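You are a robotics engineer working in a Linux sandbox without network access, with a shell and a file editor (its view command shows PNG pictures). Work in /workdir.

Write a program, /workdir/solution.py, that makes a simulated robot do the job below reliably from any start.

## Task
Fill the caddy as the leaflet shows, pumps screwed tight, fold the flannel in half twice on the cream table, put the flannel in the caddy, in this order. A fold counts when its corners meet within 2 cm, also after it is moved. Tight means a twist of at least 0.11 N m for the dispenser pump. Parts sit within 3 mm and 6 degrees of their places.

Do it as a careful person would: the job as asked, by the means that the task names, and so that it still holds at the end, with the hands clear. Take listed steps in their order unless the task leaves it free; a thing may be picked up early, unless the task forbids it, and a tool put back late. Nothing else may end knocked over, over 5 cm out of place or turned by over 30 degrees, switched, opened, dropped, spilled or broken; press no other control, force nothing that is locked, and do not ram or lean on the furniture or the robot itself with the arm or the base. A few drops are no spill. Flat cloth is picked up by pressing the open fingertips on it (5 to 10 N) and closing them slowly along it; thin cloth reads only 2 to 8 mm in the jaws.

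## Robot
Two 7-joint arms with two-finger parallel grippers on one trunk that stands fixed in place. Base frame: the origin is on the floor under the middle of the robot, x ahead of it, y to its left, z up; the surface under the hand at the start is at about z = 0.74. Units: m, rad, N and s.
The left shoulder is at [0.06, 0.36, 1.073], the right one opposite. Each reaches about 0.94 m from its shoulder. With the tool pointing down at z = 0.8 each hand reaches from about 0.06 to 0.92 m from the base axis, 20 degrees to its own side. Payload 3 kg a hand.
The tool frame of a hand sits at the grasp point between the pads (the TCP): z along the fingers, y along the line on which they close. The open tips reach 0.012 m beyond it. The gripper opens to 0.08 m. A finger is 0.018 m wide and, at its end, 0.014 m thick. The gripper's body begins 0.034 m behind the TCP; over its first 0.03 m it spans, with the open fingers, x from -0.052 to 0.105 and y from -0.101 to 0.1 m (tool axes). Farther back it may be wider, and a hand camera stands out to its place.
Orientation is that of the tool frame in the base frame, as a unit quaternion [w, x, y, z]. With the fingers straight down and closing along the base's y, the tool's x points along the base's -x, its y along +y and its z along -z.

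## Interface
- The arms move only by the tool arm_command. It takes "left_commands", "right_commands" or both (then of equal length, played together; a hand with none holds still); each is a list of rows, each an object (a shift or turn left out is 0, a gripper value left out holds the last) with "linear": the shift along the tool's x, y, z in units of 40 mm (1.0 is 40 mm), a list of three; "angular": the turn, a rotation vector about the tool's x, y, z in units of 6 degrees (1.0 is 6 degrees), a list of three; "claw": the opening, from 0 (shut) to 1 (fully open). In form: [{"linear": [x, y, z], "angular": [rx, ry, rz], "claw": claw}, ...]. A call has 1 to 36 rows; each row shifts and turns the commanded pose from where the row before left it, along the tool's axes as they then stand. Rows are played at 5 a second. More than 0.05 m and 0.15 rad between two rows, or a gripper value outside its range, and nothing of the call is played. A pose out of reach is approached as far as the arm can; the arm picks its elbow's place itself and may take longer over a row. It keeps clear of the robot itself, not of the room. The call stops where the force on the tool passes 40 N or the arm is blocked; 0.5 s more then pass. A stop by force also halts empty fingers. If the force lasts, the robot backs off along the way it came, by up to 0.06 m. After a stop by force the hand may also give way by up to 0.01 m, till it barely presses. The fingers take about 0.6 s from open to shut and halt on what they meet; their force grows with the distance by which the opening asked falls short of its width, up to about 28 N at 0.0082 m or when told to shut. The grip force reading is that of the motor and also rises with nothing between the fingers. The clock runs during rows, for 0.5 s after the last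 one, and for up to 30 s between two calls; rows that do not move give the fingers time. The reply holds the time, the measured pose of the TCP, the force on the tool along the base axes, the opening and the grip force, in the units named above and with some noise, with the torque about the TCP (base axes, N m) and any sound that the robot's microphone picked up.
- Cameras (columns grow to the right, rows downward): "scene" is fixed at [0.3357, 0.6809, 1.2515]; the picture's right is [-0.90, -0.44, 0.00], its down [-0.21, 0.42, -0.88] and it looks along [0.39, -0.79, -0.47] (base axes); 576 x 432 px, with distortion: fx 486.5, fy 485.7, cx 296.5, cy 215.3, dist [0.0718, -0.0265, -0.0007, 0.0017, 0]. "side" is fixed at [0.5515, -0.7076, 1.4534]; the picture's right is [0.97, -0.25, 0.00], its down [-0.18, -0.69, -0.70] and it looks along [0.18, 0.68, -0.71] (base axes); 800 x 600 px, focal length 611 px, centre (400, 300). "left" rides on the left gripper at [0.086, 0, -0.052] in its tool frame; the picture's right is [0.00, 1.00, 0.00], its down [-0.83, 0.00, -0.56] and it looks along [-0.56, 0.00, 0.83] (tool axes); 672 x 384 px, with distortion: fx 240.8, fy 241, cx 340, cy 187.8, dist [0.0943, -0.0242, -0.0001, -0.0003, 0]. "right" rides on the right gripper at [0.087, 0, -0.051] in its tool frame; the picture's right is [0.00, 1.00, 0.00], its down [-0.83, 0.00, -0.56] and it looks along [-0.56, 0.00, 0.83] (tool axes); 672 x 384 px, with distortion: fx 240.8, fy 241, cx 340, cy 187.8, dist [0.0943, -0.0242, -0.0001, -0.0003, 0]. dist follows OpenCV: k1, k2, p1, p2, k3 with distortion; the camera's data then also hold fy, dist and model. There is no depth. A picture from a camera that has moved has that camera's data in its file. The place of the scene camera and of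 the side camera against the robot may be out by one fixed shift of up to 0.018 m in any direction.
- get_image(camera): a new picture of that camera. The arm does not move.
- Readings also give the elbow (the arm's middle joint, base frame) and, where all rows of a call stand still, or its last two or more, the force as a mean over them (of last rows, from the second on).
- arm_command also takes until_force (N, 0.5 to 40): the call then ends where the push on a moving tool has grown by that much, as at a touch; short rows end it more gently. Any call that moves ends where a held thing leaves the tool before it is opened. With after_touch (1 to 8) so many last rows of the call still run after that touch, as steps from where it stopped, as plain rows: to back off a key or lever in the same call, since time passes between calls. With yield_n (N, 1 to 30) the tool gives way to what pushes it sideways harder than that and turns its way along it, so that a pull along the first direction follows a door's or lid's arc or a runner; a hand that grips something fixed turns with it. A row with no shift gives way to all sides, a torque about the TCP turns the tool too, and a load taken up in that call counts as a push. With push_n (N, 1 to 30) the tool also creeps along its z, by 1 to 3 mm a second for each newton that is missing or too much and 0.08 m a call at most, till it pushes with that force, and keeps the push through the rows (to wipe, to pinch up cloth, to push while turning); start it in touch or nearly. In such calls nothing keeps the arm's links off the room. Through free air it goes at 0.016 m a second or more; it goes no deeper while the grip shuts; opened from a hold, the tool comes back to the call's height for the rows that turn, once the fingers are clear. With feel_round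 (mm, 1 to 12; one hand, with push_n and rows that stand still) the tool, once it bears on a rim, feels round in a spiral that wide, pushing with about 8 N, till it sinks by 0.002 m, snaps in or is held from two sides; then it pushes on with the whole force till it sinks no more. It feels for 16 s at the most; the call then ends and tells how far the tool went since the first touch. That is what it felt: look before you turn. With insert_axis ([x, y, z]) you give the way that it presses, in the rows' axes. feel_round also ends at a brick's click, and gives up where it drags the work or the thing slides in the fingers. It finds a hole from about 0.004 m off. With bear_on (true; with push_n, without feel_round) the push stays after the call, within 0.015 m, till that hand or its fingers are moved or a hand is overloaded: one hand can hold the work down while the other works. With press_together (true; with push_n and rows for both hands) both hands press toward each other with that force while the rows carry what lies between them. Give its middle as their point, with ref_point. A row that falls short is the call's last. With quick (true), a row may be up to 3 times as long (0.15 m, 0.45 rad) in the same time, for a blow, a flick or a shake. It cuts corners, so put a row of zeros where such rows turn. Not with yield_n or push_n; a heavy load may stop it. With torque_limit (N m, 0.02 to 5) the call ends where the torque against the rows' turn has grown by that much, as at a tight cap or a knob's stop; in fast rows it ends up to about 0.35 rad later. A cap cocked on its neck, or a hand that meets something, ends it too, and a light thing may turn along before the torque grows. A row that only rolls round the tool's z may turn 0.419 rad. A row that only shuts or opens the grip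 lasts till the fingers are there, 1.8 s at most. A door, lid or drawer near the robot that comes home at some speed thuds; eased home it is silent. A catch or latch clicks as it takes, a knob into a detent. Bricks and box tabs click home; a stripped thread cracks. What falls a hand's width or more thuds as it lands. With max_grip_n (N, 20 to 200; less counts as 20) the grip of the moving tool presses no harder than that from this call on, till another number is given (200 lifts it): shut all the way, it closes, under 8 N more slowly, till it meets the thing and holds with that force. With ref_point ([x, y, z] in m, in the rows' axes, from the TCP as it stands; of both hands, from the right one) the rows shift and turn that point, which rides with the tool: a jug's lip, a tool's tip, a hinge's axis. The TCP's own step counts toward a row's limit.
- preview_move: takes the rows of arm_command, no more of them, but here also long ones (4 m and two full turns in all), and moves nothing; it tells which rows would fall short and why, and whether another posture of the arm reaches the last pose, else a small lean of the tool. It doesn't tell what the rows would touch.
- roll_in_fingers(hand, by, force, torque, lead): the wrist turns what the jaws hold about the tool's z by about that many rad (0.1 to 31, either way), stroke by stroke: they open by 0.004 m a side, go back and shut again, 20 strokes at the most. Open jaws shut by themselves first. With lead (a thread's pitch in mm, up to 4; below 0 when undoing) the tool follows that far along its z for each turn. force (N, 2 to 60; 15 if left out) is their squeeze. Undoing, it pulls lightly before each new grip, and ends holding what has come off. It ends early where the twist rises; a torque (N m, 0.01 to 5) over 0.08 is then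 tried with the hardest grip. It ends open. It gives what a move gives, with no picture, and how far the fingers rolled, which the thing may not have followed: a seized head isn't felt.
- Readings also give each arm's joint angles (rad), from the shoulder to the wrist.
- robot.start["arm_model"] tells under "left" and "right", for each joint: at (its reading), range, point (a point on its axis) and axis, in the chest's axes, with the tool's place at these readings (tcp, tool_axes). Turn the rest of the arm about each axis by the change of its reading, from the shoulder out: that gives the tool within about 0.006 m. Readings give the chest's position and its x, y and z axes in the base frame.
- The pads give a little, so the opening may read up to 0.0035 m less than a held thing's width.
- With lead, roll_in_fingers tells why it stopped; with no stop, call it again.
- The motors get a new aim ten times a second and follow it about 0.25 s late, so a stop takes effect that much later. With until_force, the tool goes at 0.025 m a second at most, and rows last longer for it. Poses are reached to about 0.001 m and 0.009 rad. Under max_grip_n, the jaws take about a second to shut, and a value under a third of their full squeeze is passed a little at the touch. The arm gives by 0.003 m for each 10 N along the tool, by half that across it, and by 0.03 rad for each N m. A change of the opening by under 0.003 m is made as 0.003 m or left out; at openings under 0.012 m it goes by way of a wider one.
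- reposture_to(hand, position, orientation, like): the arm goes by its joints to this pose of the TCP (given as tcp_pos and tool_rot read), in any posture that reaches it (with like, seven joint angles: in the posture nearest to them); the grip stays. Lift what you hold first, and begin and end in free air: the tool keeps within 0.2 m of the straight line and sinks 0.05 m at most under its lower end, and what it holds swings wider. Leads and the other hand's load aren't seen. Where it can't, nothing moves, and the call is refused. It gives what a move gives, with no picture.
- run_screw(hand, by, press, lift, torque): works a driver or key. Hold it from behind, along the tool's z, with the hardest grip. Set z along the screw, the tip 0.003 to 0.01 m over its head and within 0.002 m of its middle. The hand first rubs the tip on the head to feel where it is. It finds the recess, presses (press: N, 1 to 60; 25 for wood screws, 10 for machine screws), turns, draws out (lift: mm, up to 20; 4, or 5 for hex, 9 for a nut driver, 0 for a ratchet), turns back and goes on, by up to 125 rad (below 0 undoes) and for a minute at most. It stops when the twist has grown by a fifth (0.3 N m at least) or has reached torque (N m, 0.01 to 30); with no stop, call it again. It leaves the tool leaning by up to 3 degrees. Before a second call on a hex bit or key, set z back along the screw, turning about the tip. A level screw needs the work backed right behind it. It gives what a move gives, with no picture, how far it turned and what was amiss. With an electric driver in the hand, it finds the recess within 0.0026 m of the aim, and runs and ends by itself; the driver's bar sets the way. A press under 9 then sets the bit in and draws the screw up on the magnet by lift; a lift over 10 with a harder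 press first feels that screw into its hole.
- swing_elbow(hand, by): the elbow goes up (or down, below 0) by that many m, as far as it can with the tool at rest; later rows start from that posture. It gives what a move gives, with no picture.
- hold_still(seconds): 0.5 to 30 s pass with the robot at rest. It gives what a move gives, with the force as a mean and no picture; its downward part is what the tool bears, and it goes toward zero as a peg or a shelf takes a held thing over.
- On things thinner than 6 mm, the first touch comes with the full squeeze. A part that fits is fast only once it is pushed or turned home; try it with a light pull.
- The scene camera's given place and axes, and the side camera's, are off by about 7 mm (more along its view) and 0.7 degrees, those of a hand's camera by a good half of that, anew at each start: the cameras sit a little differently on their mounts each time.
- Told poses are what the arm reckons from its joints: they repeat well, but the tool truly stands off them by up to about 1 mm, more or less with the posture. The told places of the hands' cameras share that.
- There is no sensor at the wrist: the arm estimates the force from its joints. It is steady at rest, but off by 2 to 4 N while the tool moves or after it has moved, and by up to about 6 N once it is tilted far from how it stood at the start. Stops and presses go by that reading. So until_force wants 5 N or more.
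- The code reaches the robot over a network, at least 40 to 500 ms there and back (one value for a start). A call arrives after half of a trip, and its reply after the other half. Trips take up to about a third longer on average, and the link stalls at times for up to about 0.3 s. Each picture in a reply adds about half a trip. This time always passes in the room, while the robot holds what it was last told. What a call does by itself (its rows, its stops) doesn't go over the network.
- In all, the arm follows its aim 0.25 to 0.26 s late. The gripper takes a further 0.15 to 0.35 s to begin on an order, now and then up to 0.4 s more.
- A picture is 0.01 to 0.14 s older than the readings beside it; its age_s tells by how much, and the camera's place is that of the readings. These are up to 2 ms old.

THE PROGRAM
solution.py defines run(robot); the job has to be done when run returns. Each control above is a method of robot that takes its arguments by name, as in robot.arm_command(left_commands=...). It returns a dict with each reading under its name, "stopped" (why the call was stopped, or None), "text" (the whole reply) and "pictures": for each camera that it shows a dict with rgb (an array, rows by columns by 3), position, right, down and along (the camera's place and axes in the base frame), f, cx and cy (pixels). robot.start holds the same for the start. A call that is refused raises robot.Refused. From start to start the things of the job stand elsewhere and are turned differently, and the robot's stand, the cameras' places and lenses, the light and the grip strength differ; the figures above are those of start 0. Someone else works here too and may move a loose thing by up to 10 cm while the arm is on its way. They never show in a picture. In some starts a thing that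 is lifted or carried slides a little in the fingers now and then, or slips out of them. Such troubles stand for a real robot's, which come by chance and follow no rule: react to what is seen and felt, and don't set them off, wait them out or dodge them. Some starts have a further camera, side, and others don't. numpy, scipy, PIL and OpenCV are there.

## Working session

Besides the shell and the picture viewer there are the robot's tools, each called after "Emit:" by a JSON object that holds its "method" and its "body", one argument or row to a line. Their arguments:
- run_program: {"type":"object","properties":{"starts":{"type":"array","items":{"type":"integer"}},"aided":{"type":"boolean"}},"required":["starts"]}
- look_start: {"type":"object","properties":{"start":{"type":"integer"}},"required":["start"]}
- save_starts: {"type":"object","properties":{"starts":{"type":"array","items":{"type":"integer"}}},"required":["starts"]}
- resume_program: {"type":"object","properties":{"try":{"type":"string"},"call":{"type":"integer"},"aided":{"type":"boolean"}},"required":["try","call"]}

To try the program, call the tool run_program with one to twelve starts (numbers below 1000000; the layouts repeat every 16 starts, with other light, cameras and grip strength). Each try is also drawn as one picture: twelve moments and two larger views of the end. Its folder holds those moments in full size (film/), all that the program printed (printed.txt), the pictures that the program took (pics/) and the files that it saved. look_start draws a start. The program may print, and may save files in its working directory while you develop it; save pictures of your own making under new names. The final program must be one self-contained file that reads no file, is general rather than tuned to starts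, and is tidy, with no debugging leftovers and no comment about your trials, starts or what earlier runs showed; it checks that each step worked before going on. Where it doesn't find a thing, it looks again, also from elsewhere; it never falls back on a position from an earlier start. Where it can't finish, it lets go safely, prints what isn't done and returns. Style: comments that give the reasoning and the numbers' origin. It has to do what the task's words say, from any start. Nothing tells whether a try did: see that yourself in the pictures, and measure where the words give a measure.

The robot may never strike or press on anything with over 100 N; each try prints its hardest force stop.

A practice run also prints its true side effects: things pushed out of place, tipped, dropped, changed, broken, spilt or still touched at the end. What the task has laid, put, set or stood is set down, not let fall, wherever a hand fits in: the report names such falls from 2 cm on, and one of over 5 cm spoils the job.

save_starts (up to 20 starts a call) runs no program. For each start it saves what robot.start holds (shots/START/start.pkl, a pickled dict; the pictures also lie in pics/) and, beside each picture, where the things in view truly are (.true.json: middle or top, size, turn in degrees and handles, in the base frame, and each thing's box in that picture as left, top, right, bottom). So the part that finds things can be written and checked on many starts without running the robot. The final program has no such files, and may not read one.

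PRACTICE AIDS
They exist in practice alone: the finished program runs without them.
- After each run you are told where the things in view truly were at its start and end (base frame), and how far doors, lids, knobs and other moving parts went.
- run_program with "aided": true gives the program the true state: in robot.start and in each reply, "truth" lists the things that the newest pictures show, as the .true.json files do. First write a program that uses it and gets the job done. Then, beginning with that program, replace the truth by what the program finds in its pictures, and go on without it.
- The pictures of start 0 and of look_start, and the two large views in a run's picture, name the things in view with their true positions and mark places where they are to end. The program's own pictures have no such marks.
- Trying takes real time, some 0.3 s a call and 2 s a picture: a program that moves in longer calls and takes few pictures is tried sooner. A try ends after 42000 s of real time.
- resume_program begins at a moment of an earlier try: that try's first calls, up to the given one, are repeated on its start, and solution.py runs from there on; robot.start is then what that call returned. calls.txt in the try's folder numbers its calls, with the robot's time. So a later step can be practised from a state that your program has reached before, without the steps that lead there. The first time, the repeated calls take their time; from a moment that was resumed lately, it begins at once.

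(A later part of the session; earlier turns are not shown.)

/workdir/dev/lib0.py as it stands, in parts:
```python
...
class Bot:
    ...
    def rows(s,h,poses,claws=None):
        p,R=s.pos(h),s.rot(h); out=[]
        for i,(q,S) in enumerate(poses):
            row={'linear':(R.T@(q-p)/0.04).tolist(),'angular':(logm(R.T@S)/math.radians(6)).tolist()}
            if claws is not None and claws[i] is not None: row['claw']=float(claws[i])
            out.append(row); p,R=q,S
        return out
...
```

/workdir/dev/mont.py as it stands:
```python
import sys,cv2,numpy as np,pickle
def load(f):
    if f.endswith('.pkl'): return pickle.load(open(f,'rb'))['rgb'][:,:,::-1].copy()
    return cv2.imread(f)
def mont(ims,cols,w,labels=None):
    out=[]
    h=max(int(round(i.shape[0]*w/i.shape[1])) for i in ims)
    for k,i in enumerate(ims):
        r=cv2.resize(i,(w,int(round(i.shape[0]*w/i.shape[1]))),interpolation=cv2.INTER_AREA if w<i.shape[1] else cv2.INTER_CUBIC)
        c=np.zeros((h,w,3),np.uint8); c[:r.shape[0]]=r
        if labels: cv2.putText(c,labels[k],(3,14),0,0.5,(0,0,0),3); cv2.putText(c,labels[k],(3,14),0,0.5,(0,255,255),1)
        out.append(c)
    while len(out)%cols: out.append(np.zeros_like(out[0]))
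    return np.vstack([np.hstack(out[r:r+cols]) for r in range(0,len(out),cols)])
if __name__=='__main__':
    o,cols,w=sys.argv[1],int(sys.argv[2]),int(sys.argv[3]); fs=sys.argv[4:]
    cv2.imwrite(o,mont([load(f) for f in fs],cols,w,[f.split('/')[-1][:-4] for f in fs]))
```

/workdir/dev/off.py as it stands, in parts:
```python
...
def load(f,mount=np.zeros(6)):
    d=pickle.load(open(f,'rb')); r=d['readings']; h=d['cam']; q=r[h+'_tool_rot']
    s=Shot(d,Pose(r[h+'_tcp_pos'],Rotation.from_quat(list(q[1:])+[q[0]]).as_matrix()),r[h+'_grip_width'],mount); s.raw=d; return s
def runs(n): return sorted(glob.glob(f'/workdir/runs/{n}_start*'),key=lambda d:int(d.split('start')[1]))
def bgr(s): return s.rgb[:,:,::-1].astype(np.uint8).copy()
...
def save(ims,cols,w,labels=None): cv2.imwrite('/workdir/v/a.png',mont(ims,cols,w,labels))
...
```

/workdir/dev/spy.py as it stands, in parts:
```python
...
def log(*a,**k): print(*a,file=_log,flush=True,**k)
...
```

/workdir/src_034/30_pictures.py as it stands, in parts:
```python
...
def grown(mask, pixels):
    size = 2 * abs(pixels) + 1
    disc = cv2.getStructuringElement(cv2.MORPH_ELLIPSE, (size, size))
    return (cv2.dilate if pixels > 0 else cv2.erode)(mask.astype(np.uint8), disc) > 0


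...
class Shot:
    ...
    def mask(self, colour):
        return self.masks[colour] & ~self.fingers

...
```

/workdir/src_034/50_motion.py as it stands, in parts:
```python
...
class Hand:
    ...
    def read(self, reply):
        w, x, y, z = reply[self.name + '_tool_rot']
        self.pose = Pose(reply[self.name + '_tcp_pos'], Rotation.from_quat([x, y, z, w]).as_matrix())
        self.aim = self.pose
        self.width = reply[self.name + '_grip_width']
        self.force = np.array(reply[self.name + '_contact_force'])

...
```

View /workdir/v/a.png

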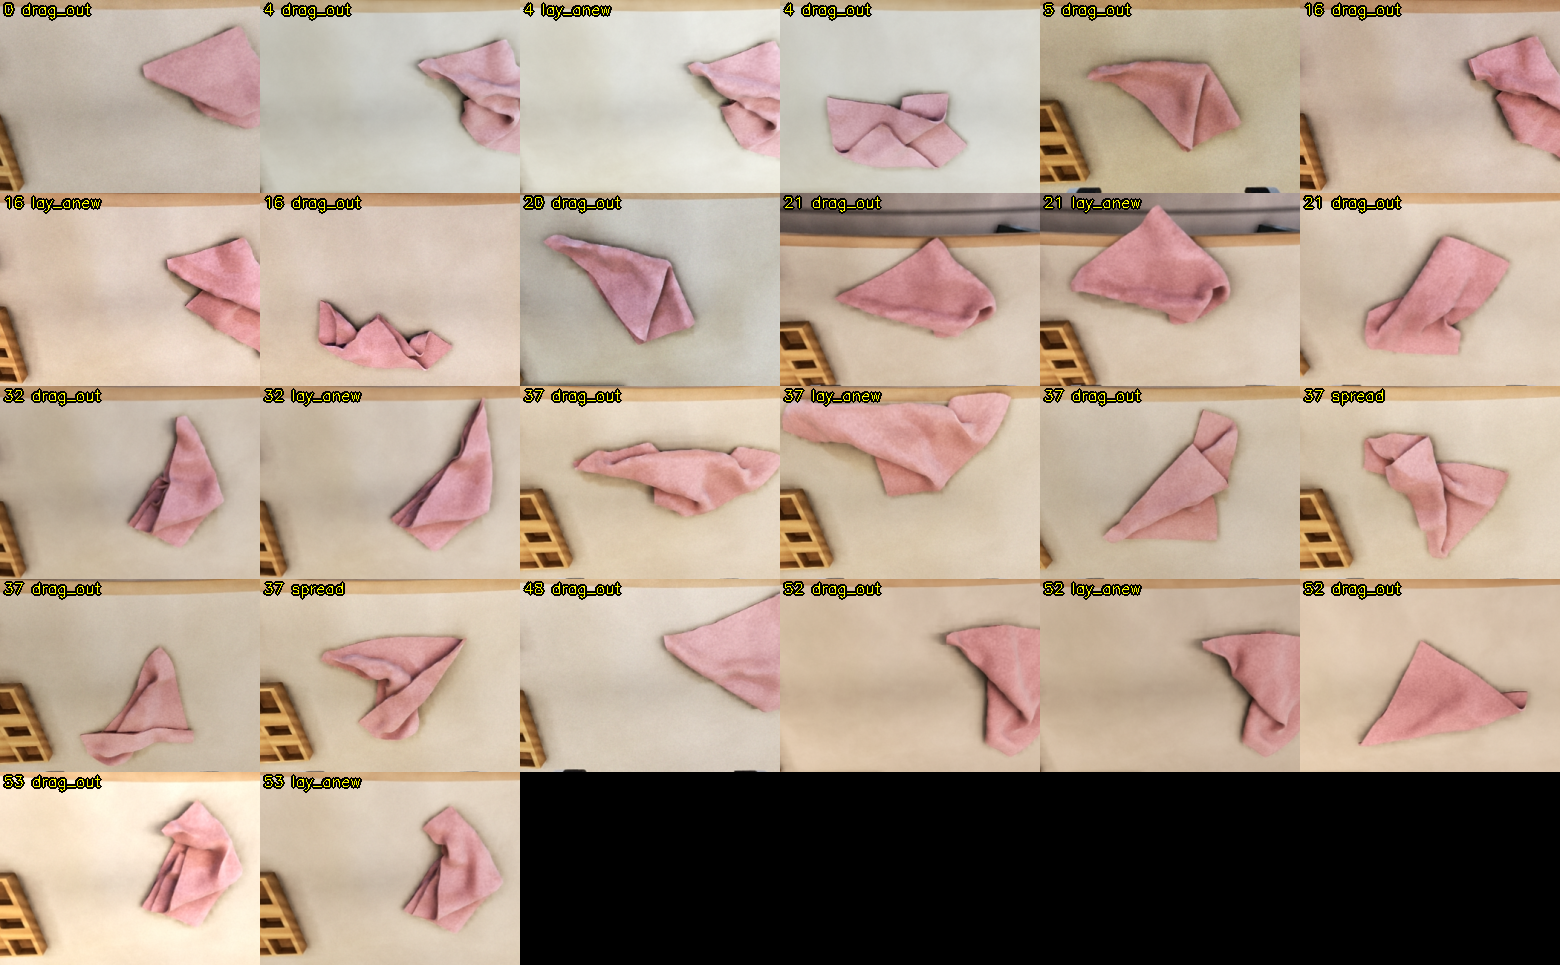

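```bash
cd /workdir; for k in 0 4 16 36; do echo == $k; sed -n '/^CORNER a/,$p' runs/040_start$k/log.txt | grep "^#.* t=\|STEP\|UNFOLD" | cut -c1-210; done; grep -v " r[0-9]* p=" runs/040_start0/rows.txt | tail -16 | cut -c1-160
```

```text
== 0
#87 t=161.9 left hand out of reach, approached as far as the arm can: row 36 (row 36: joint 1, 7 at its end (1 is at the shoulder); short by 0.03 m and 0.052 rad)
UNFOLDED
STEP drag_out 27
#91 t=170.2 left hand out of reach, approached as far as the arm can: row 12 (row 12: joint 1, 7 at its end (1 is at the shoulder); short by 0.013 m and 0.017 rad)
== 4
#89 t=169.4 left hand out of reach, approached as far as the arm can: row 11 (row 11: joint 1, 7 at its end (1 is at the shoulder); short by 0.012 m and 0.035 rad)
UNFOLDED
STEP drag_out 27
#98 t=195.1 left hand out of reach, approached as far as the arm can: row 29 (row 29: joint 1, 7 at its end (1 is at the shoulder); short by 0.015 m and 0.035 rad)
STEP lay_anew 29
#108 t=218.1 left hand out of reach, approached as far as the arm can: row 33 (row 33: joint 1, 2 at its end (1 is at the shoulder); short by 0.012 m and 0.017 rad)
STEP drag_out 30
#117 t=235.2 stopped in row 16 (left hand): the force on the tool passed its limit at 40 N (the readings are from after the stop); the commanded pose is now the measured one
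== 16
#88 t=192.7 left hand out of reach, approached as far as the arm can: row 11 (row 11: joint 1, 7 at its end (1 is at the shoulder); short by 0.011 m and 0.017 rad)
UNFOLDED
STEP drag_out 27
#97 t=221.6 left hand out of reach, approached as far as the arm can: row 28 (row 28: joint 1, 7 at its end (1 is at the shoulder); short by 0.017 m and 0.035 rad)
STEP lay_anew 29
#107 t=248.1 left hand out of reach, approached as far as the arm can: row 33 (row 33: joint 1, 2 at its end (1 is at the shoulder); short by 0.009 m and 0.0 rad)
STEP drag_out 30
#116 t=275.7 stopped in row 26 (left hand): the force on the tool passed its limit at 40 N (the readings are from after the stop); the commanded pose is now the measured one
== 36
#87 t=171.8 stopped in row 11 (left hand): the held thing left the tool; the commanded pose is now the measured one
    unfold(F,o,var); F.steps=[]; log('UNFOLDED')
#69 t=122.8 arm_ l2 p=[0.6719, 0.2242, 0.7775] F=[-1.9, -1.1, -1.1] w=0.0071 g=18.8 j=[0.435, 0.714, -0.265, 1.868, 0.778, 0.674, -0.449] 
#70 t=126.0 arm_ l13 p=[0.663, 0.0527, 0.7974] F=[-0.3, -1.6, -1.2] w=0.0069 g=18.6 j=[0.846, 0.824, -0.426, 1.663, 0.461, 0.752, 0.155] 
#72 t=127.5 arm_ l3 p=[0.6633, 0.0336, 0.7854] F=[-1.5, -1.3, -3.1] w=0.0069 g=18.4 j=[0.852, 0.871, -0.414, 1.604, 0.457, 0.766, 0.19] 
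#73 t=129.3 arm_ l6 p=[0.662, 0.0142, 0.7861] F=[-1.0, -0.1, -2.3] w=0.0609 g=0.0 j=[0.866, 0.892, -0.408, 1.559, 0.449, 0.791, 0.227] 
#74 t=130.7 arm_ l4 p=[0.6625, -0.0048, 0.836] F=[-1.0, 0.3, -2.0] w=0.0609 g=0.0 j=[0.911, 0.833, -0.454, 1.529, 0.429, 0.885, 0.267] 
#77 t=135.1 arm_ l8 p=[0.4984, 0.3589, 1.031] F=[-0.3, -1.2, -1.5] w=0.0798 g=0.0 j=[0.794, -0.382, -0.764, 2.471, -0.316, 0.981, 0.251] 
#78 t=139.6 arm_ l12 p=[0.5848, -0.0007, 0.7978] F=[0.5, 0.6, -0.8] w=0.0798 g=0.2 j=[2.51, -1.398, -1.967, 2.082, -2.506, 0.801, 1.435] 
#80 t=141.7 arm_ l6 p=[0.5951, 0.0086, 0.8] F=[-0.6, 0.0, -1.5] w=0.0798 g=0.0 j=[2.669, -1.183, -2.299, 1.915, -1.628, -0.021, 0.257] 
#82 t=143.1 arm_ l3 p=[0.5952, 0.0084, 0.9429] F=[-0.2, 0.8, -1.6] w=0.0798 g=0.0 j=[2.393, -1.107, -1.906, 2.117, -1.323, 0.264, 0.017] 
#83 t=147.3 arm_ l18 p=[0.634, 0.0133, 0.8103] F=[-0.3, -1.1, -1.7] w=0.0347 g=0.0 j=[2.857, -1.127, -2.101, 1.639, -1.098, 1.059, 1.798] 
#84 t=149.1 arm_ l6 p=[0.633, 0.0135, 0.7709] F=[-1.1, -0.7, -0.1] w=0.0347 g=0.1 j=[2.862, -1.225, -2.105, 1.611, -1.197, 1.058, 1.833] 
#85 t=152.7 arm_ l8 p=[0.633, 0.0133, 0.7713] F=[-0.8, -1.3, -0.5] w=0.0023 g=27.7 j=[2.864, -1.223, -2.105, 1.609, -1.197, 1.059, 1.834] 
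#86 t=154.1 arm_ l4 p=[0.6324, 0.0138, 0.81] F=[-1.4, -1.0, -1.9] w=0.0023 g=27.8 j=[2.833, -1.168, -2.054, 1.639, -1.155, 1.103, 1.826] 
#87 t=161.9 arm_ l36 p=[0.6479, 0.1959, 0.8128] F=[-0.1, -1.2, -1.8] w=0.0023 g=28.1 j=[2.857, -0.675, -2.574, 1.951, -0.559, 0.679, 2.077] left hand out of rea
#88 t=163.4 arm_ l1 p=[0.648, 0.1961, 0.8128] F=[-0.2, -1.2, -1.8] w=0.0601 g=0.0 j=[2.857, -0.677, -2.574, 1.95, -0.56, 0.679, 2.077] 
#91 t=170.2 arm_ l14 p=[0.6527, 0.1735, 0.8782] F=[-1.3, -2.6, -1.9] w=0.0399 g=0.1 j=[2.859, -0.569, -2.517, 1.93, -0.454, 0.782, 2.079] left hand out of reach
```

```bash
cd /workdir; grep -n "reposture" src/*.py | head; grep -v " r[0-9]* p=" runs/036_start20/rows.txt | tail -5 | cut -c1-160; cat > /tmp/v10.py <<'EOF'
from off import *
ims=[];lab=[]
for d in runs(sys.argv[1]):
    for t in('a_25','a_65'):
        s=load(f'{d}/shot_{t}.pkl'); im=bgr(s); m=s.mask('pink'); e=m&~grown(m,-1); im[e]=(0,255,255)
        ims.append(im[::-1,::-1][130:260,250:420]); lab.append(d[23:]+' '+t)
save(ims,6,300,lab)
EOF
./py /tmp/v10.py 040
```

```text
#10 t=156.5 arm_ l11 p=[0.5792, 0.0161, 0.7996] F=[-1.0, 1.7, 1.3] w=0.0801 g=0.0 j=[0.876, 0.733, -0.244, 2.246, 0.122, -0.527, 0.206] 
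#12 t=158.5 arm_ l3 p=[0.5789, 0.0156, 0.9356] F=[0.6, 1.4, 1.5] w=0.0801 g=0.1 j=[1.049, 0.37, -0.408, 2.36, 0.211, -0.271, 0.075] 
#13 t=161.5 arm_ l11 p=[0.5911, 0.0253, 0.8003] F=[-2.1, 0.8, 1.7] w=0.0801 g=0.1 j=[-0.478, 1.075, 0.831, 2.059, -1.049, -0.002, -0.309] 
#15 t=163.6 arm_ l3 p=[0.5905, 0.0253, 0.9355] F=[-1.0, -1.2, 1.8] w=0.0801 g=0.1 j=[-0.74, 0.951, 1.194, 2.18, -0.922, 0.239, -0.332] 
#16 t=166.9 arm_ l13 p=[0.5006, 0.3605, 1.0281] F=[-1.2, 0.4, -0.2] w=0.0801 g=0.2 j=[-1.988, 0.595, 2.053, 2.452, -0.595, 1.072, 0.456] 
```

View /workdir/v/a.png

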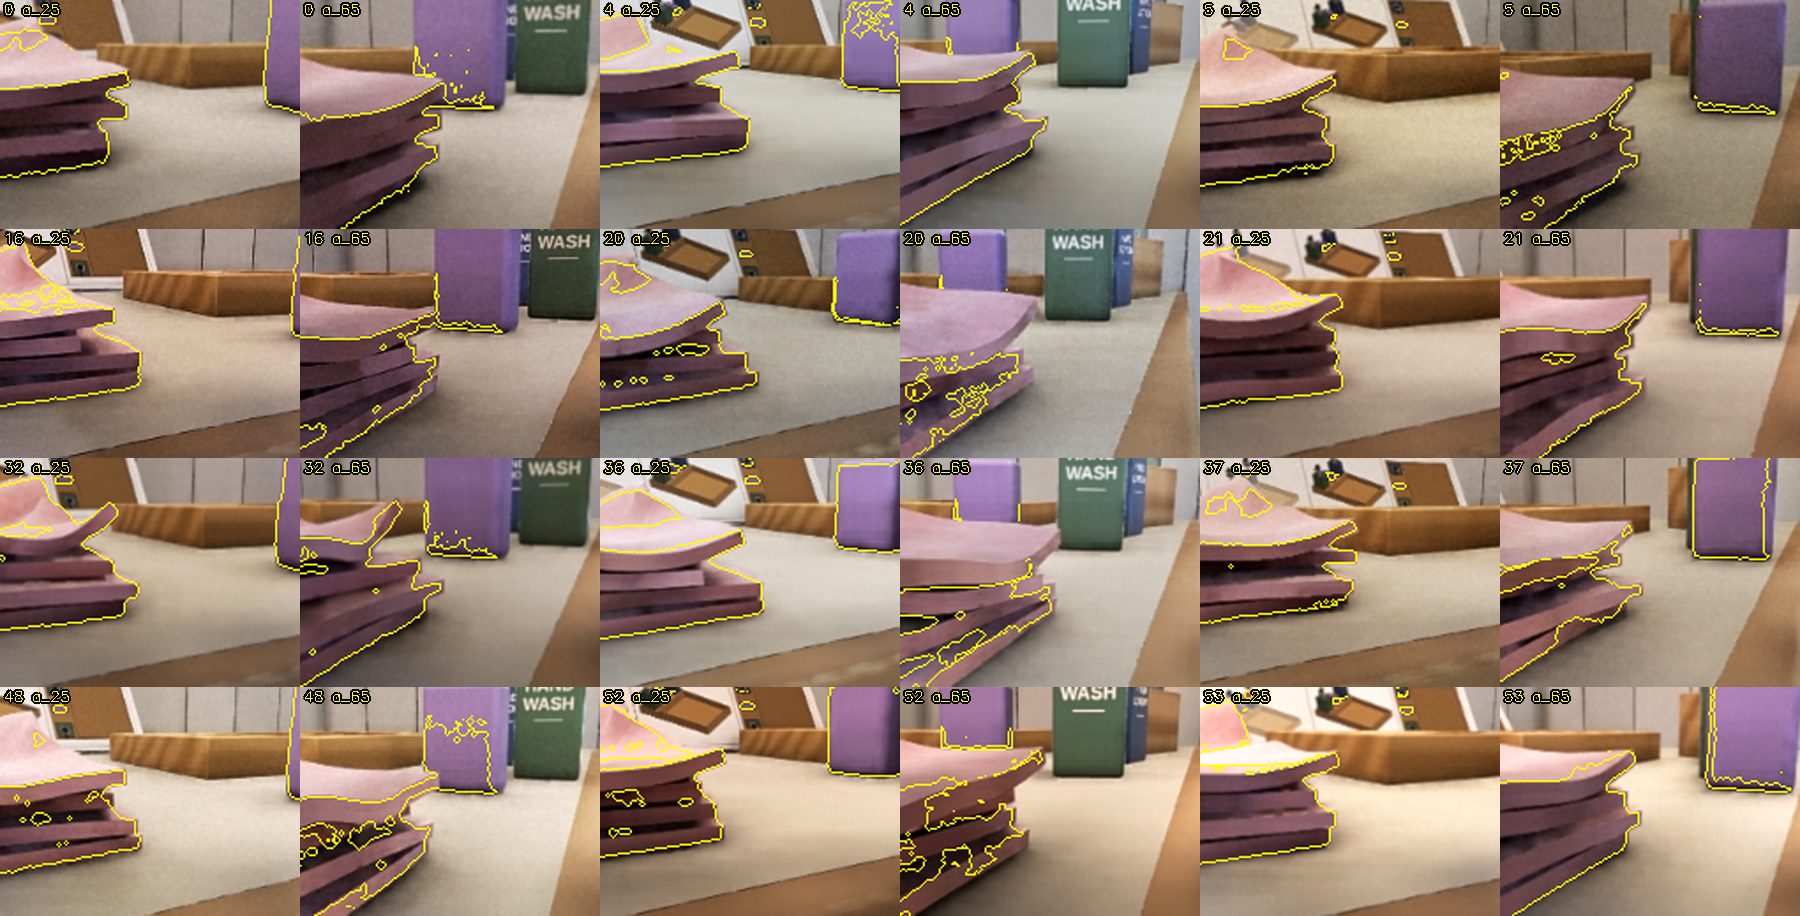

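```bash
cd /workdir; cat > /tmp/t15.py <<'EOF'
import glob,re,sys,numpy as np
for b in sys.argv[1:]:
  for d in sorted(glob.glob(f'/workdir/runs/{b}_start*')):
    J={'l':[],'r':[]}
    for line in open(d+'/rows.txt'):
        for h,j in re.findall(r' ([lr])\d+ p=.*?j=(\[.*?\])',line): J[h].append(eval(j))
    print(d[14:],*[(h,np.min(v,0)[[0,1,2]].round(1).tolist(),np.max(v,0)[[0,1,2]].round(1).tolist(),np.round(v[-1][:3],1).tolist()) for h,v in J.items() if v],len(re.findall('out of reach',open(d+'/log.txt').read())))
EOF
python3 /tmp/t15.py 034 | tr -d "'" | sed 's/, /,/g'; cat /tmp/ik.py | head -40; cat src/00_head.py | sed -n 1,18p; grep -n "def tool" -A10 src/10_geometry.py
```

```text
034_start124 (l,[-0.3,-0.4,-0.8],[1.0,1.0,0.5],[0.8,-0.4,-0.8]) (r,[-0.3,-0.4,-0.5],[1.6,1.3,0.4],[0.0,-0.3,0.0]) 0
034_start125 (l,[-0.4,-0.4,-0.8],[1.0,1.0,0.6],[0.8,-0.4,-0.8]) (r,[-0.6,-0.4,-0.3],[1.2,1.3,0.7],[-0.2,-0.3,0.3]) 0
034_start126 (l,[-0.4,-0.4,-0.8],[1.0,1.0,0.6],[0.8,-0.4,-0.8]) (r,[-0.3,-0.4,-0.5],[1.2,1.3,0.6],[-0.2,-0.3,0.2]) 0
034_start127 (l,[-0.3,-0.4,-0.8],[1.0,1.0,0.5],[0.8,-0.4,-0.8]) (r,[-0.4,-0.4,-0.8],[1.2,1.3,0.6],[-0.2,-0.3,0.3]) 0
034_start128 (l,[-0.4,-0.4,-0.8],[1.0,1.0,0.6],[0.8,-0.4,-0.8]) (r,[-0.3,-0.4,-0.4],[1.2,1.3,0.6],[-0.2,-0.3,0.2]) 0
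034_start129 (l,[-0.3,-0.4,-0.8],[1.0,1.0,0.5],[0.8,-0.4,-0.8]) (r,[-0.6,-0.4,-0.3],[1.1,1.3,0.7],[-0.3,-0.3,0.4]) 0
034_start130 (l,[-0.3,-0.4,-0.9],[1.0,1.0,0.5],[0.9,-0.4,-0.9]) (r,[-0.2,-0.4,-1.0],[2.1,1.5,0.5],[0.1,-0.3,-0.0]) 0
034_start131 (l,[-0.4,-0.4,-0.8],[1.0,1.0,0.5],[0.8,-0.4,-0.8]) (r,[-0.2,-0.4,-0.6],[1.2,1.3,0.6],[-0.2,-0.3,0.2]) 0
034_start134 (l,[-0.3,-0.4,-0.8],[1.0,1.0,0.5],[0.8,-0.4,-0.8]) (r,[-0.4,-0.4,-0.4],[1.4,1.3,0.7],[-0.0,-0.3,0.1]) 0
034_start136 (l,[-0.3,-0.4,-0.8],[1.0,1.0,0.5],[0.8,-0.4,-0.8]) (r,[-0.3,-0.4,-0.6],[1.3,1.3,0.5],[-0.1,-0.3,0.2]) 0
034_start137 (l,[-0.4,-0.4,-0.8],[1.0,1.0,0.6],[0.9,-0.4,-0.8]) (r,[-0.6,-0.4,-0.4],[1.3,1.3,0.6],[-0.1,-0.3,0.2]) 0
034_start138 (l,[-0.4,-0.4,-0.8],[1.0,1.0,0.5],[0.8,-0.4,-0.8]) (r,[-0.5,-0.4,-0.3],[1.2,1.3,0.7],[-0.2,-0.3,0.3]) 0
from off import *
from scipy.optimize import least_squares
st=pickle.load(open('/workdir/shots/0/start.pkl','rb'))
def model(h):
    m=st['arm_model'][h]; return m
def fk(h,q,all=False):
    m=model(h); T=Pose([0,0,0],np.eye(3)); pts=[]
    for a,p,ax,qq in zip(m['at'],m['point'],m['axis'],q):
        R=rotation(np.array(ax)*(qq-a)); p=np.array(p); pts.append(T.points(p)+st['chest position']); T=T@Pose(p-R@p,R)
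    P=(T@Pose(m['tcp'],np.array(m['tool_axes']).T)).shifted(np.array(st['chest position']))
    return (P,pts) if all else P
def ik(h,pose,q0,margin=0.03):
    rg=np.array(model(h)['range']); q0=np.clip(q0,rg[:,0]+margin+1e-3,rg[:,1]-margin-1e-3)
    f=lambda q:np.r_[(fk(h,q).p-pose.p)*100,rotvec(fk(h,q).R.T@pose.R)*30,(q-q0)*0.01]
    r=least_squares(f,q0,bounds=(rg[:,0]+margin,rg[:,1]-margin)); return r.x,np.linalg.norm(r.fun[:6])
if __name__=='__main__':
  print(np.array(model('right')['range']).T, np.array(model('left')['range']).T)
  for h,side in(('right',-1),('right',1),('left',1),('left',-1)):
    for y in (0.04,):
      q=np.array(model(h)['at'])
      for th in (0,15,30,45,60,70,80,90):
        q,e=ik(h,jaw([0.55,y],0.755,0,side,th),q); print(h,side,y,th,q,'%.2f'%e,fk(h,q,1)[1][3])
  q=np.array(model('right')['at'])
  for th in (0,30,45,60,70):
        q,e=ik('right',jaw([0.76,-0.3],0.82,0,-1,th),q); print(th,q,'%.2f'%e)
"""Fill the basin caddy as its leaflet shows, fold the flannel twice and lay it in the tray."""
import collections
import contextlib
import functools
import heapq
import itertools
import math

import cv2
import numpy as np
from scipy.optimize import least_squares
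from scipy.spatial.transform import Rotation


class Trouble(Exception):
    """A step can't be completed."""


50:def tool(yaw=0.0, lean=0.0, toward=None):
51-    """Fingers down, the hand's camera looking along `yaw`; then the fingers lean `toward`."""
52-    return tipped(lean, yaw if toward is None else toward) @ yawed(yaw) @ np.diag([-1.0, 1.0, -1.0])
53-
54-
55-def box_corners(low, high):
56-    return np.array(list(itertools.product(*zip(low, high))), float)
57-
58-
59-class Pose:
60-    """A place and an orientation."""
```

```bash
cd /workdir; ls; wc -l src/*.py; cat src/80_flannel.py
```

```text
__pycache__
dev
pics
py
runs
shots
solution.py
src
src_011
src_013
src_016
src_017
src_019
src_020
src_029
src_034
start0
v
    31 src/00_head.py
   109 src/10_geometry.py
   158 src/20_things.py
   142 src/30_pictures.py
   170 src/40_fitting.py
   103 src/45_outline.py
   176 src/50_motion.py
   180 src/60_scene.py
   126 src/65_planning.py
   104 src/67_sliding.py
   348 src/70_filling.py
   313 src/80_flannel.py
   122 src/85_stowing.py
    40 src/90_run.py
  2122 total
# ---------------------------------------------------------------------------------------------
# Folding the flannel
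# ---------------------------------------------------------------------------------------------
# How an edge of 1 or 2 layers is pinched: the opening; the outer finger's gap from the edge; how
# much higher the inner fingertip stands, which is the cloth's pressed thickness.
PINCHES = {1: (0.05, 0.009, 0.0035), 2: (0.058, 0.009, 0.0065)}
HELD = 0.0015           # each layer keeps the shut jaws at least so far apart
FINGER = 0.014          # a fingertip's thickness
LINE = 0.135            # the y about which the flannel is spread: both arms reach far enough there
# In the second fold the upper layer becomes the inner one, whose way round the bend is shorter by pi
# times the layers' spacing. It is laid with a wave that takes up about that length, else its corner
# would stick out by more than 2 cm.
SLACK = 0.026
ABREAST = 0.222         # the two hands can't come nearer to each other than this
# The outline after 0, 1 and 2 folds: its short side (from, to) and its long side (from, to). The
# upper bounds are passed where the corners lie more than about 2 cm apart.
SHAPES = [(0.265, 0.3, 0.265, 0.3), (0.125, 0.153, 0.27, 0.303), (0.12, 0.153, 0.13, 0.164)]


def jaw(xy, z, inward, side, lean=0.0, slant=0.0):
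    """The pose for an edge: closing along the heading `inward`, the camera to that side of it (1: left).
    The fingers `lean` inward and `slant` along the edge, the way the camera looks."""
    return Pose(at(xy, z), tool(inward - 90 * side, lean, inward) @ rotation([0.0, -math.radians(slant), 0.0]))


def folds_in(outline):
    """How many folds the outline shows, or None if it isn't a neat rectangle."""
    short, long = outline.sides
    for folds, (a, b, c, d) in enumerate(SHAPES):
        if a < short < b and c < long < d and outline.area > 0.84 * short * long:
            return folds
    return None


def near_hem(outline):
    """The left and right corner of a hem that lies free toward the robot, or None."""
    found = []
    for (i, _, _), (j, _, _) in itertools.permutations(outline.tips(), 2):
        left, right = outline.points[i], outline.points[j]
        inward = wrap(heading(left - right) - 90)
        # Between two corners that don't share a hem, the outline strays far from the straight line.
        if (0.225 < dist(left, right) < 0.295 and abs(inward) < 40 and outline.bow(i, j) < 0.06
                and max(left[0], right[0]) < 0.75 and (outline.middle - left) @ towards(inward) > 0):
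            found.append((outline.bow(i, j) + 0.3 * abs(dist(left, right) - SIDE), (left, right)))
    return min(found, key=lambda hem: hem[0], default=(0, None))[1]


class Folding:
    """The flannel is spread and folded by both hands, watched by the left one's camera."""

    def __init__(self, arms, scene):
        self.arms, self.scene = arms, scene
        self.left, self.right = arms.hands
        self.sides = {self.left: 1, self.right: -1}
        self.last_y = 0.27      # where to look for it first: it lies to the left of the caddy
        self.folds = 0
        self.holders = []       # the hands that have shut on it
        self.steps = []         # what has been tried on it

    def overview(self):
        """The flannel's whole outline from above."""
        left, right = self.left, self.right
        for xy in ((0.66, self.last_y), (0.6, self.last_y), (0.63, 0.15), (0.63, 0.4), (0.63, -0.1)):
            self.arms.insist(self.arms.move({left: [left.overhead(left.pose), Pose(at(xy, 1.02), tool())],
                                             right: [right.overhead(right.pose), REST['right']]}, opening=WIDE, settle=1))
            with contextlib.suppress(Trouble):
                outline = Outline(left.look(), LAYER * 2 ** self.folds)
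                if outline.seen.mean() > 0.97:
                    self.last_y = outline.middle[1]
                    return outline
        raise Trouble('the flannel was not found')

    def keep_clear(self, outline):
        """Note where the flannel lies, so that the caddy isn't slid into it, and take the left hand away."""
        polygon = cv2.boxPoints(cv2.minAreaRect(outline.points.astype(np.float32))).astype(float)
        self.scene.heaps = [Thing(Body('flannel', 'pink', [Prism(polygon, 0.0, 0.04)]), Pose.standing(0, 0, 0))]
        self.left.travel(REST['left'])

    def carry(self, stages, layers=1, **options):
        """Move the hands that hold the flannel from stage to stage; they must still hold it then."""
        arrived = self.arms.move({hand: [stage[hand] for stage in stages] for hand in stages[0]}, **options)
        if any(hand.width < HELD * layers for hand in stages[0]):
            raise Trouble('the flannel is not between the fingers')
        self.arms.insist(arrived or not self.arms.stopped)

    def pinch(self, spots, layers):
        """Take the flannel by its edge. spots: {hand: (point on the edge, heading inward, side)}.

        The inner fingertip presses on the cloth and stays put, so that the cloth doesn't shift. The
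        outer one slides along the table and shoves the edge up against it. The hand leans so that
        both tips bear at once; aiming 3 to 6 mm too deep gives the 5 to 10 N a tip that this takes.
        """
        opening, gap, step = PINCHES[layers]
        sink, shut = 0.002 + 0.001 * layers, 0.0045 * layers

        def stance(point, inward, side, width, slant):
            lean = min(math.degrees(math.asin(step / (width + FINGER))), 20)
            cos, sin = towards(lean)
            return jaw(point + towards(inward) * (opening - gap - cos * width / 2 - TIP * sin),
                       TABLE + sin * (width / 2 + FINGER) + TIP * cos - sink + slant * 1e-4, inward, side, lean, slant)

        widths = np.linspace(opening, shut, 1 + math.ceil((opening - shut) / 0.006))
        for slant in range(0, 25, 2):
            paths = {hand: [stance(*spot, width, slant) for width in widths] for hand, spot in spots.items()}
            if all(hand.stretch(pose) < 0.695 for hand, path in paths.items() for pose in path):
                break
        for hand, path in paths.items():
            self.check_room(hand, path[0], opening)
        self.arms.insist(self.arms.move({hand: [path[0].shifted(UP * 0.05), path[0].shifted(UP * 0.012)]
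                                         for hand, path in paths.items()}, opening=opening, settle=1))
        self.arms.insist(self.arms.move({hand: path[:1] for hand, path in paths.items()},
                                        speed=0.04, settle=1, pressing=True))
        self.holders = list(spots)
        # The fingers start a row later than the arm, so the first row only lifts a hair.
        paths = {hand: [path[0].shifted(UP * 0.0002)] + path[1:] for hand, path in paths.items()}
        if self.arms.play(paths, [*widths[1:], 0.0], pressing=True):
            self.arms.play({hand: [hand.aim] * 2 for hand in spots}, [None] * 2, pressing=True)
        else:
            self.arms.grip(list(spots), 0.0)
        self.carry([{hand: hand.aim.shifted(UP * 0.025) for hand in spots}], layers, speed=0.08)

    def check_room(self, hand, pose, opening):
        points = pose.points(gripper(opening))
        if hand.stretch(pose) > 0.7 or any(thing.gap(points) < LEAST_ROOM for thing in self.scene.known()):
            raise Trouble('the flannel lies where the hand cannot take it')

    def let_go(self, inward, opening, share=1.0):
        """Open so that the finger on the `inward` side stays put, or by that share, and doesn't drag the cloth."""
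        steps = np.array([1, 2, 3, 4, 4, 4]) / 4
        self.arms.play({hand: [hand.aim.shifted(at(-towards(angle) * share * opening / 2 * k, 0.0012 * k)) for k in steps]
                        for hand, angle in inward.items()}, [*(0.006 + opening * steps[:4]), None, None])
        self.holders = []

    def open_up(self, opening):
        self.arms.grip(self.holders, opening)
        self.holders = []

    def put_down(self):
        """After a trouble: lay down what a hand still holds, over the table, and let go."""
        holders, self.holders = [hand for hand in self.holders if hand.width > HELD], []
        if holders and min(hand.pose.p[2] for hand in holders) > TABLE + 0.08:
            hand = holders[0]
            other, side = next(other for other in self.sides if other is not hand), self.sides[hand]
            other.grip(WIDE)
            other.move(other.overhead(other.pose), REST[other.name])
            hand.move(hand.leaning(at(hand.pose.xy, 1.1), 0), hand.leaning([0.7, LINE + side * 0.15, 1.1], 0),
                      hand.leaning([0.66, LINE - side * 0.1, TABLE + 0.03], 90 * side), speed=0.15)
            holders, self.folds = [hand], 0
        for hand in holders:
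            hand.move(hand.pose.raised_to(TABLE + 0.032), speed=0.1)
            hand.grip(0.05)

    def lay_anew(self, outline):
        """Lift the flannel by a tip, another each time, till it hangs, and lay it down away from the
        robot. What hangs lowest is always a corner, and that ends nearest, ready to be dragged."""
        hand = self.left
        spots = [(outline.points[k], inward, 1 if wrap(inward) > 0 else -1) for k, _, inward in outline.tips()]
        spots.sort(key=lambda spot: dist(spot[0], hand.shoulder[:2]))
        spots = [spot for spot in spots if hand.reaches(jaw(spot[0], TABLE, *spot[1:]))] or spots[:1]
        if not spots:
            raise Trouble('no corner of the flannel is in view')
        point, inward, side = spots[(self.steps.count(self.lay_anew) - 1) % len(spots)]
        hand.travel(hand.leaning(at(point, TABLE + 0.11), inward - 90 * side), 0.05)
        self.pinch({hand: (point, inward, side)}, 1)
        self.folds, self.last_y = 0, LINE + 0.1
        way = ([0.62, LINE + 0.27, 1.1], [0.68, LINE + 0.2, 0.93], [0.74, LINE + 0.09, 0.82], [0.82, LINE - 0.03, 0.775])
        self.carry([{hand: hand.pose.raised_to(CRUISE)}] + [{hand: hand.leaning(p, 0)} for p in way], speed=0.15)
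        self.open_up(0.06)

    def drag_out(self, outline):
        """Take a heap by its sharpest near corner and drag that along the table's edge, past the
        middle. The cloth trails out behind it, with a hem toward the robot."""
        hand, options = self.left, []
        for k, angle, inward in outline.tips():
            tip, yaw = outline.points[k], heading(outline.middle - outline.points[k]) + 6
            poses = [Pose(at(tip + towards(inward) * 0.023, TABLE + 0.0135 + slant * 1e-4), tool(yaw + turn, slant, yaw))
                     for slant in range(0, 31, 5) for turn in (0, 180)]
            options += [(angle + 400 * tip[0], tip, pose) for pose in poses if hand.reaches(pose)][:1]
        if not options:
            raise Trouble('no corner of the flannel is within reach')
        _, tip, pose = min(options, key=lambda option: option[0])
        self.check_room(hand, pose, 0.04)
        hand.travel(pose.raised_to(TABLE + 0.09), 0.04)
        if np.linalg.norm(Outline(hand.look()).points - tip, axis=1).min() > 0.012:
            raise Trouble('the flannel is not where it was')
        hand.move(pose.shifted(UP * 0.025), settle=1)
        # One layer takes up to 8 N at that height; on a thicker spot the hand stops higher.
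        hand.move(pose, speed=0.04, settle=1, pressing=True, until_force=13)
        pose, self.holders = hand.aim, [hand]
        # Rows that move a hair keep their 0.2 s, so the fingers close along the cloth in 1.2 s.
        if not self.arms.play({hand: [pose.shifted(UP * 0.0003 * (k % 2)) for k in range(8)]},
                              [*np.linspace(0.04, 0.0, 7)[1:], None, None], pressing=True):
            hand.grip(0.0)
        way = ((max(tip[0] - 0.022, 0.645), tip[1] - 0.005, -30), (0.645, LINE + 0.195, 30),
               (0.645, LINE + 0.09, 80), (0.66, LINE - 0.11, 100))
        self.last_y = LINE
        self.carry([{hand: hand.leaning([x, y, TABLE + 0.025], yaw)} for x, y, yaw in way], speed=0.15)
        self.open_up(0.06)

    def take_hem(self, left, right, slack=0.0):
        """Pinch a hem near both its corners, after a close look at each. Returns half the hands' distance."""
        inward, across = heading(left - right) - 90, unit(left - right)
        self.arms.insist(self.arms.move(
            {hand: [hand.leaning(at(corner - across * side * 0.022 + towards(inward) * 0.02, TABLE + 0.1), inward - 90 * side)]
             for (hand, side), corner in zip(self.sides.items(), (left, right))}, opening=0.05, settle=1))
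        seen = [Outline(hand.look()).corner(inward + side * 135)[0] for hand, side in self.sides.items()]
        if max(dist(seen[0], left), dist(seen[1], right)) > 0.06 or not 0.2 < dist(*seen) < 0.3:
            raise Trouble('the flannel is not where it was')
        left, right = seen
        inward, across = heading(left - right) - 90, unit(left - right)
        inset = float(np.clip((dist(left, right) - slack - ABREAST) / 2, 0.008, 0.025))
        self.pinch({hand: (corner - across * side * inset, inward, side)
                    for (hand, side), corner in zip(self.sides.items(), seen)}, 1)
        return dist(left, right) / 2 - inset

    def abreast(self, half, x, z, lean=0, y=None, inward=0):
        """Both hands side by side, leaning more where they must to reach."""
        poses = {}
        for hand, side in self.sides.items():
            xy = np.array([x, LINE if y is None else y]) + towards(inward + 90) * side * max(half, ABREAST / 2)
            pose = jaw(xy, z, inward, side, lean)
            poses[hand] = pose if hand.stretch(pose) < 0.695 else hand.leaning(pose.p, inward - 90 * side, least=lean)
        return poses

    def hang(self, half):
        """Let the flannel hang free just off the table's edge, where its creases fall out. Drawn
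        forward from there, it comes over the edge flat."""
        self.last_y = LINE
        self.carry([{hand: hand.pose.raised_to(TABLE + 0.13) for hand in self.sides}, self.abreast(half, 0.63, 1.04),
                    self.abreast(half, 0.52, 1.04), self.abreast(half, 0.52, 0.97)], speed=0.15, settle=2)

    def spread(self, outline):
        """Lay the flannel out flat, held by its near hem."""
        half = self.take_hem(*near_hem(outline)) + 0.003
        self.hang(half)
        self.carry([self.abreast(half, 0.62, 0.93), self.abreast(half, 0.8, 0.8, 25), self.abreast(half, 0.84, 0.785, 30)],
                   speed=0.13)
        self.open_up(0.05)

    def first_fold(self, outline):
        """Lay the flannel out from its hem till the other hem lies on the table, then bring the held
        one back onto that. The last 6 cm go by two looks at the lower corners."""
        half = self.take_hem(outline.corner(135)[0], outline.corner(-135)[0], SLACK) + 0.0015
        self.hang(half)
        self.carry([self.abreast(half, 0.62, 0.93), self.abreast(half, 0.812, 0.84, 20), self.abreast(half, 0.715, 0.8)],
                   speed=0.12, settle=1)
        for short, z in ((0.018, 0.778), (0.0, 0.775)):
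            left, right = (lower_corner(hand.look(), 0, -90 * side) for hand, side in self.sides.items())
            inward = heading(left - right) - 90
            if abs(dist(left, right) - SIDE) > 0.03 or abs(wrap(inward)) > 20:
                raise Trouble('the lower hem does not lie flat')
            # Once let go, the pinched hem falls 30 mm in front of the TCP. The slack is given at the left
            # end, which is folded next; that shift skews the flap by 5.5 degrees, so the hands turn against it.
            x, y = (left + right) / 2 + towards(inward) * (0.03 + short) - towards(inward + 90) * SLACK / 2
            self.carry([self.abreast(half - SLACK / 2, x, z, 0, y, inward - 5.5)], speed=0.07, settle=1)
        self.let_go({hand: inward for hand in self.sides}, 0.045)
        self.folds = 1

    def second_fold(self, outline):
        """Take the left end by both layers, about midway, and lay it on the right end."""
        hand = self.left
        left, right = (outline.points[outline.farthest(angle)] for angle in (135, -135))
        inward = heading(right - left)
        ahead, back, depth = towards(inward + 90), -towards(inward), 0.06
        self.arms.insist(hand.move(jaw(left + ahead * depth - back * 0.02, TABLE + 0.11, inward, -1), opening=0.05, settle=1))
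        close = Outline(hand.look(), 2 * LAYER)
        corner = close.points[close.farthest(inward - 135)]
        if dist(corner, left) > 0.035:
            raise Trouble('the flannel is not where it was')
        self.pinch({hand: (close.edge_point(corner, ahead, depth, back), inward, -1)}, 2)

        def over(xy, z):
            return {hand: jaw(xy + ahead * depth, z, inward, -1)}

        # The pinched end falls 44 mm beyond the TCP once let go.
        middle = (corner + right) / 2
        self.carry([over(middle + back * 0.045, 0.835), over(middle - back * 0.005, 0.84),
                    over(right + back * 0.062, 0.797)], speed=0.1, settle=1)
        with contextlib.suppress(Trouble):
            seen = lower_corner(hand.look(), inward + 180, inward + 90)
            right = seen if dist(seen, right) < 0.03 else right
        self.carry([over(right + back * 0.044 - ahead * 0.002, 0.785)], speed=0.06, settle=1)
        self.let_go({hand: inward + 180}, 0.055, 0.7)
        hand.move(hand.pose.shifted(at(-back * 0.02, 0.05)), speed=0.08)
        self.folds = 2

    def next_step(self, outline):
        """The step that suits the flannel as it lies. Where one has not helped (a drag once, the
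        others twice running), it would not help again, and the flannel is laid anew."""
        (left, left_fault), (right, right_fault) = outline.corner(135), outline.corner(-135)
        if self.folds == 1:
            step = self.second_fold
        elif max(left_fault, right_fault) < 0.005 and 0.265 < dist(left, right) < 0.295 and outline.area > 0.055:
            step = self.first_fold
        else:
            step = self.spread if near_hem(outline) else self.drag_out
        runs = 1 if step == self.drag_out else 2
        return self.lay_anew if self.steps[-runs:] == [step] * runs else step

    def fold(self):
        """Take the flannel, step by step as it is seen to lie, to two folds. Returns its outline then."""
        for _ in range(9):
            outline = self.overview()
            folds = folds_in(outline)
            self.folds = folds if folds is not None and folds <= self.folds else 0
            if self.folds == 2:
                self.keep_clear(outline)
                return outline
            self.steps.append(self.next_step(outline))
            self.steps[-1](outline)
        raise Trouble('the flannel does not come to lie neatly')
```

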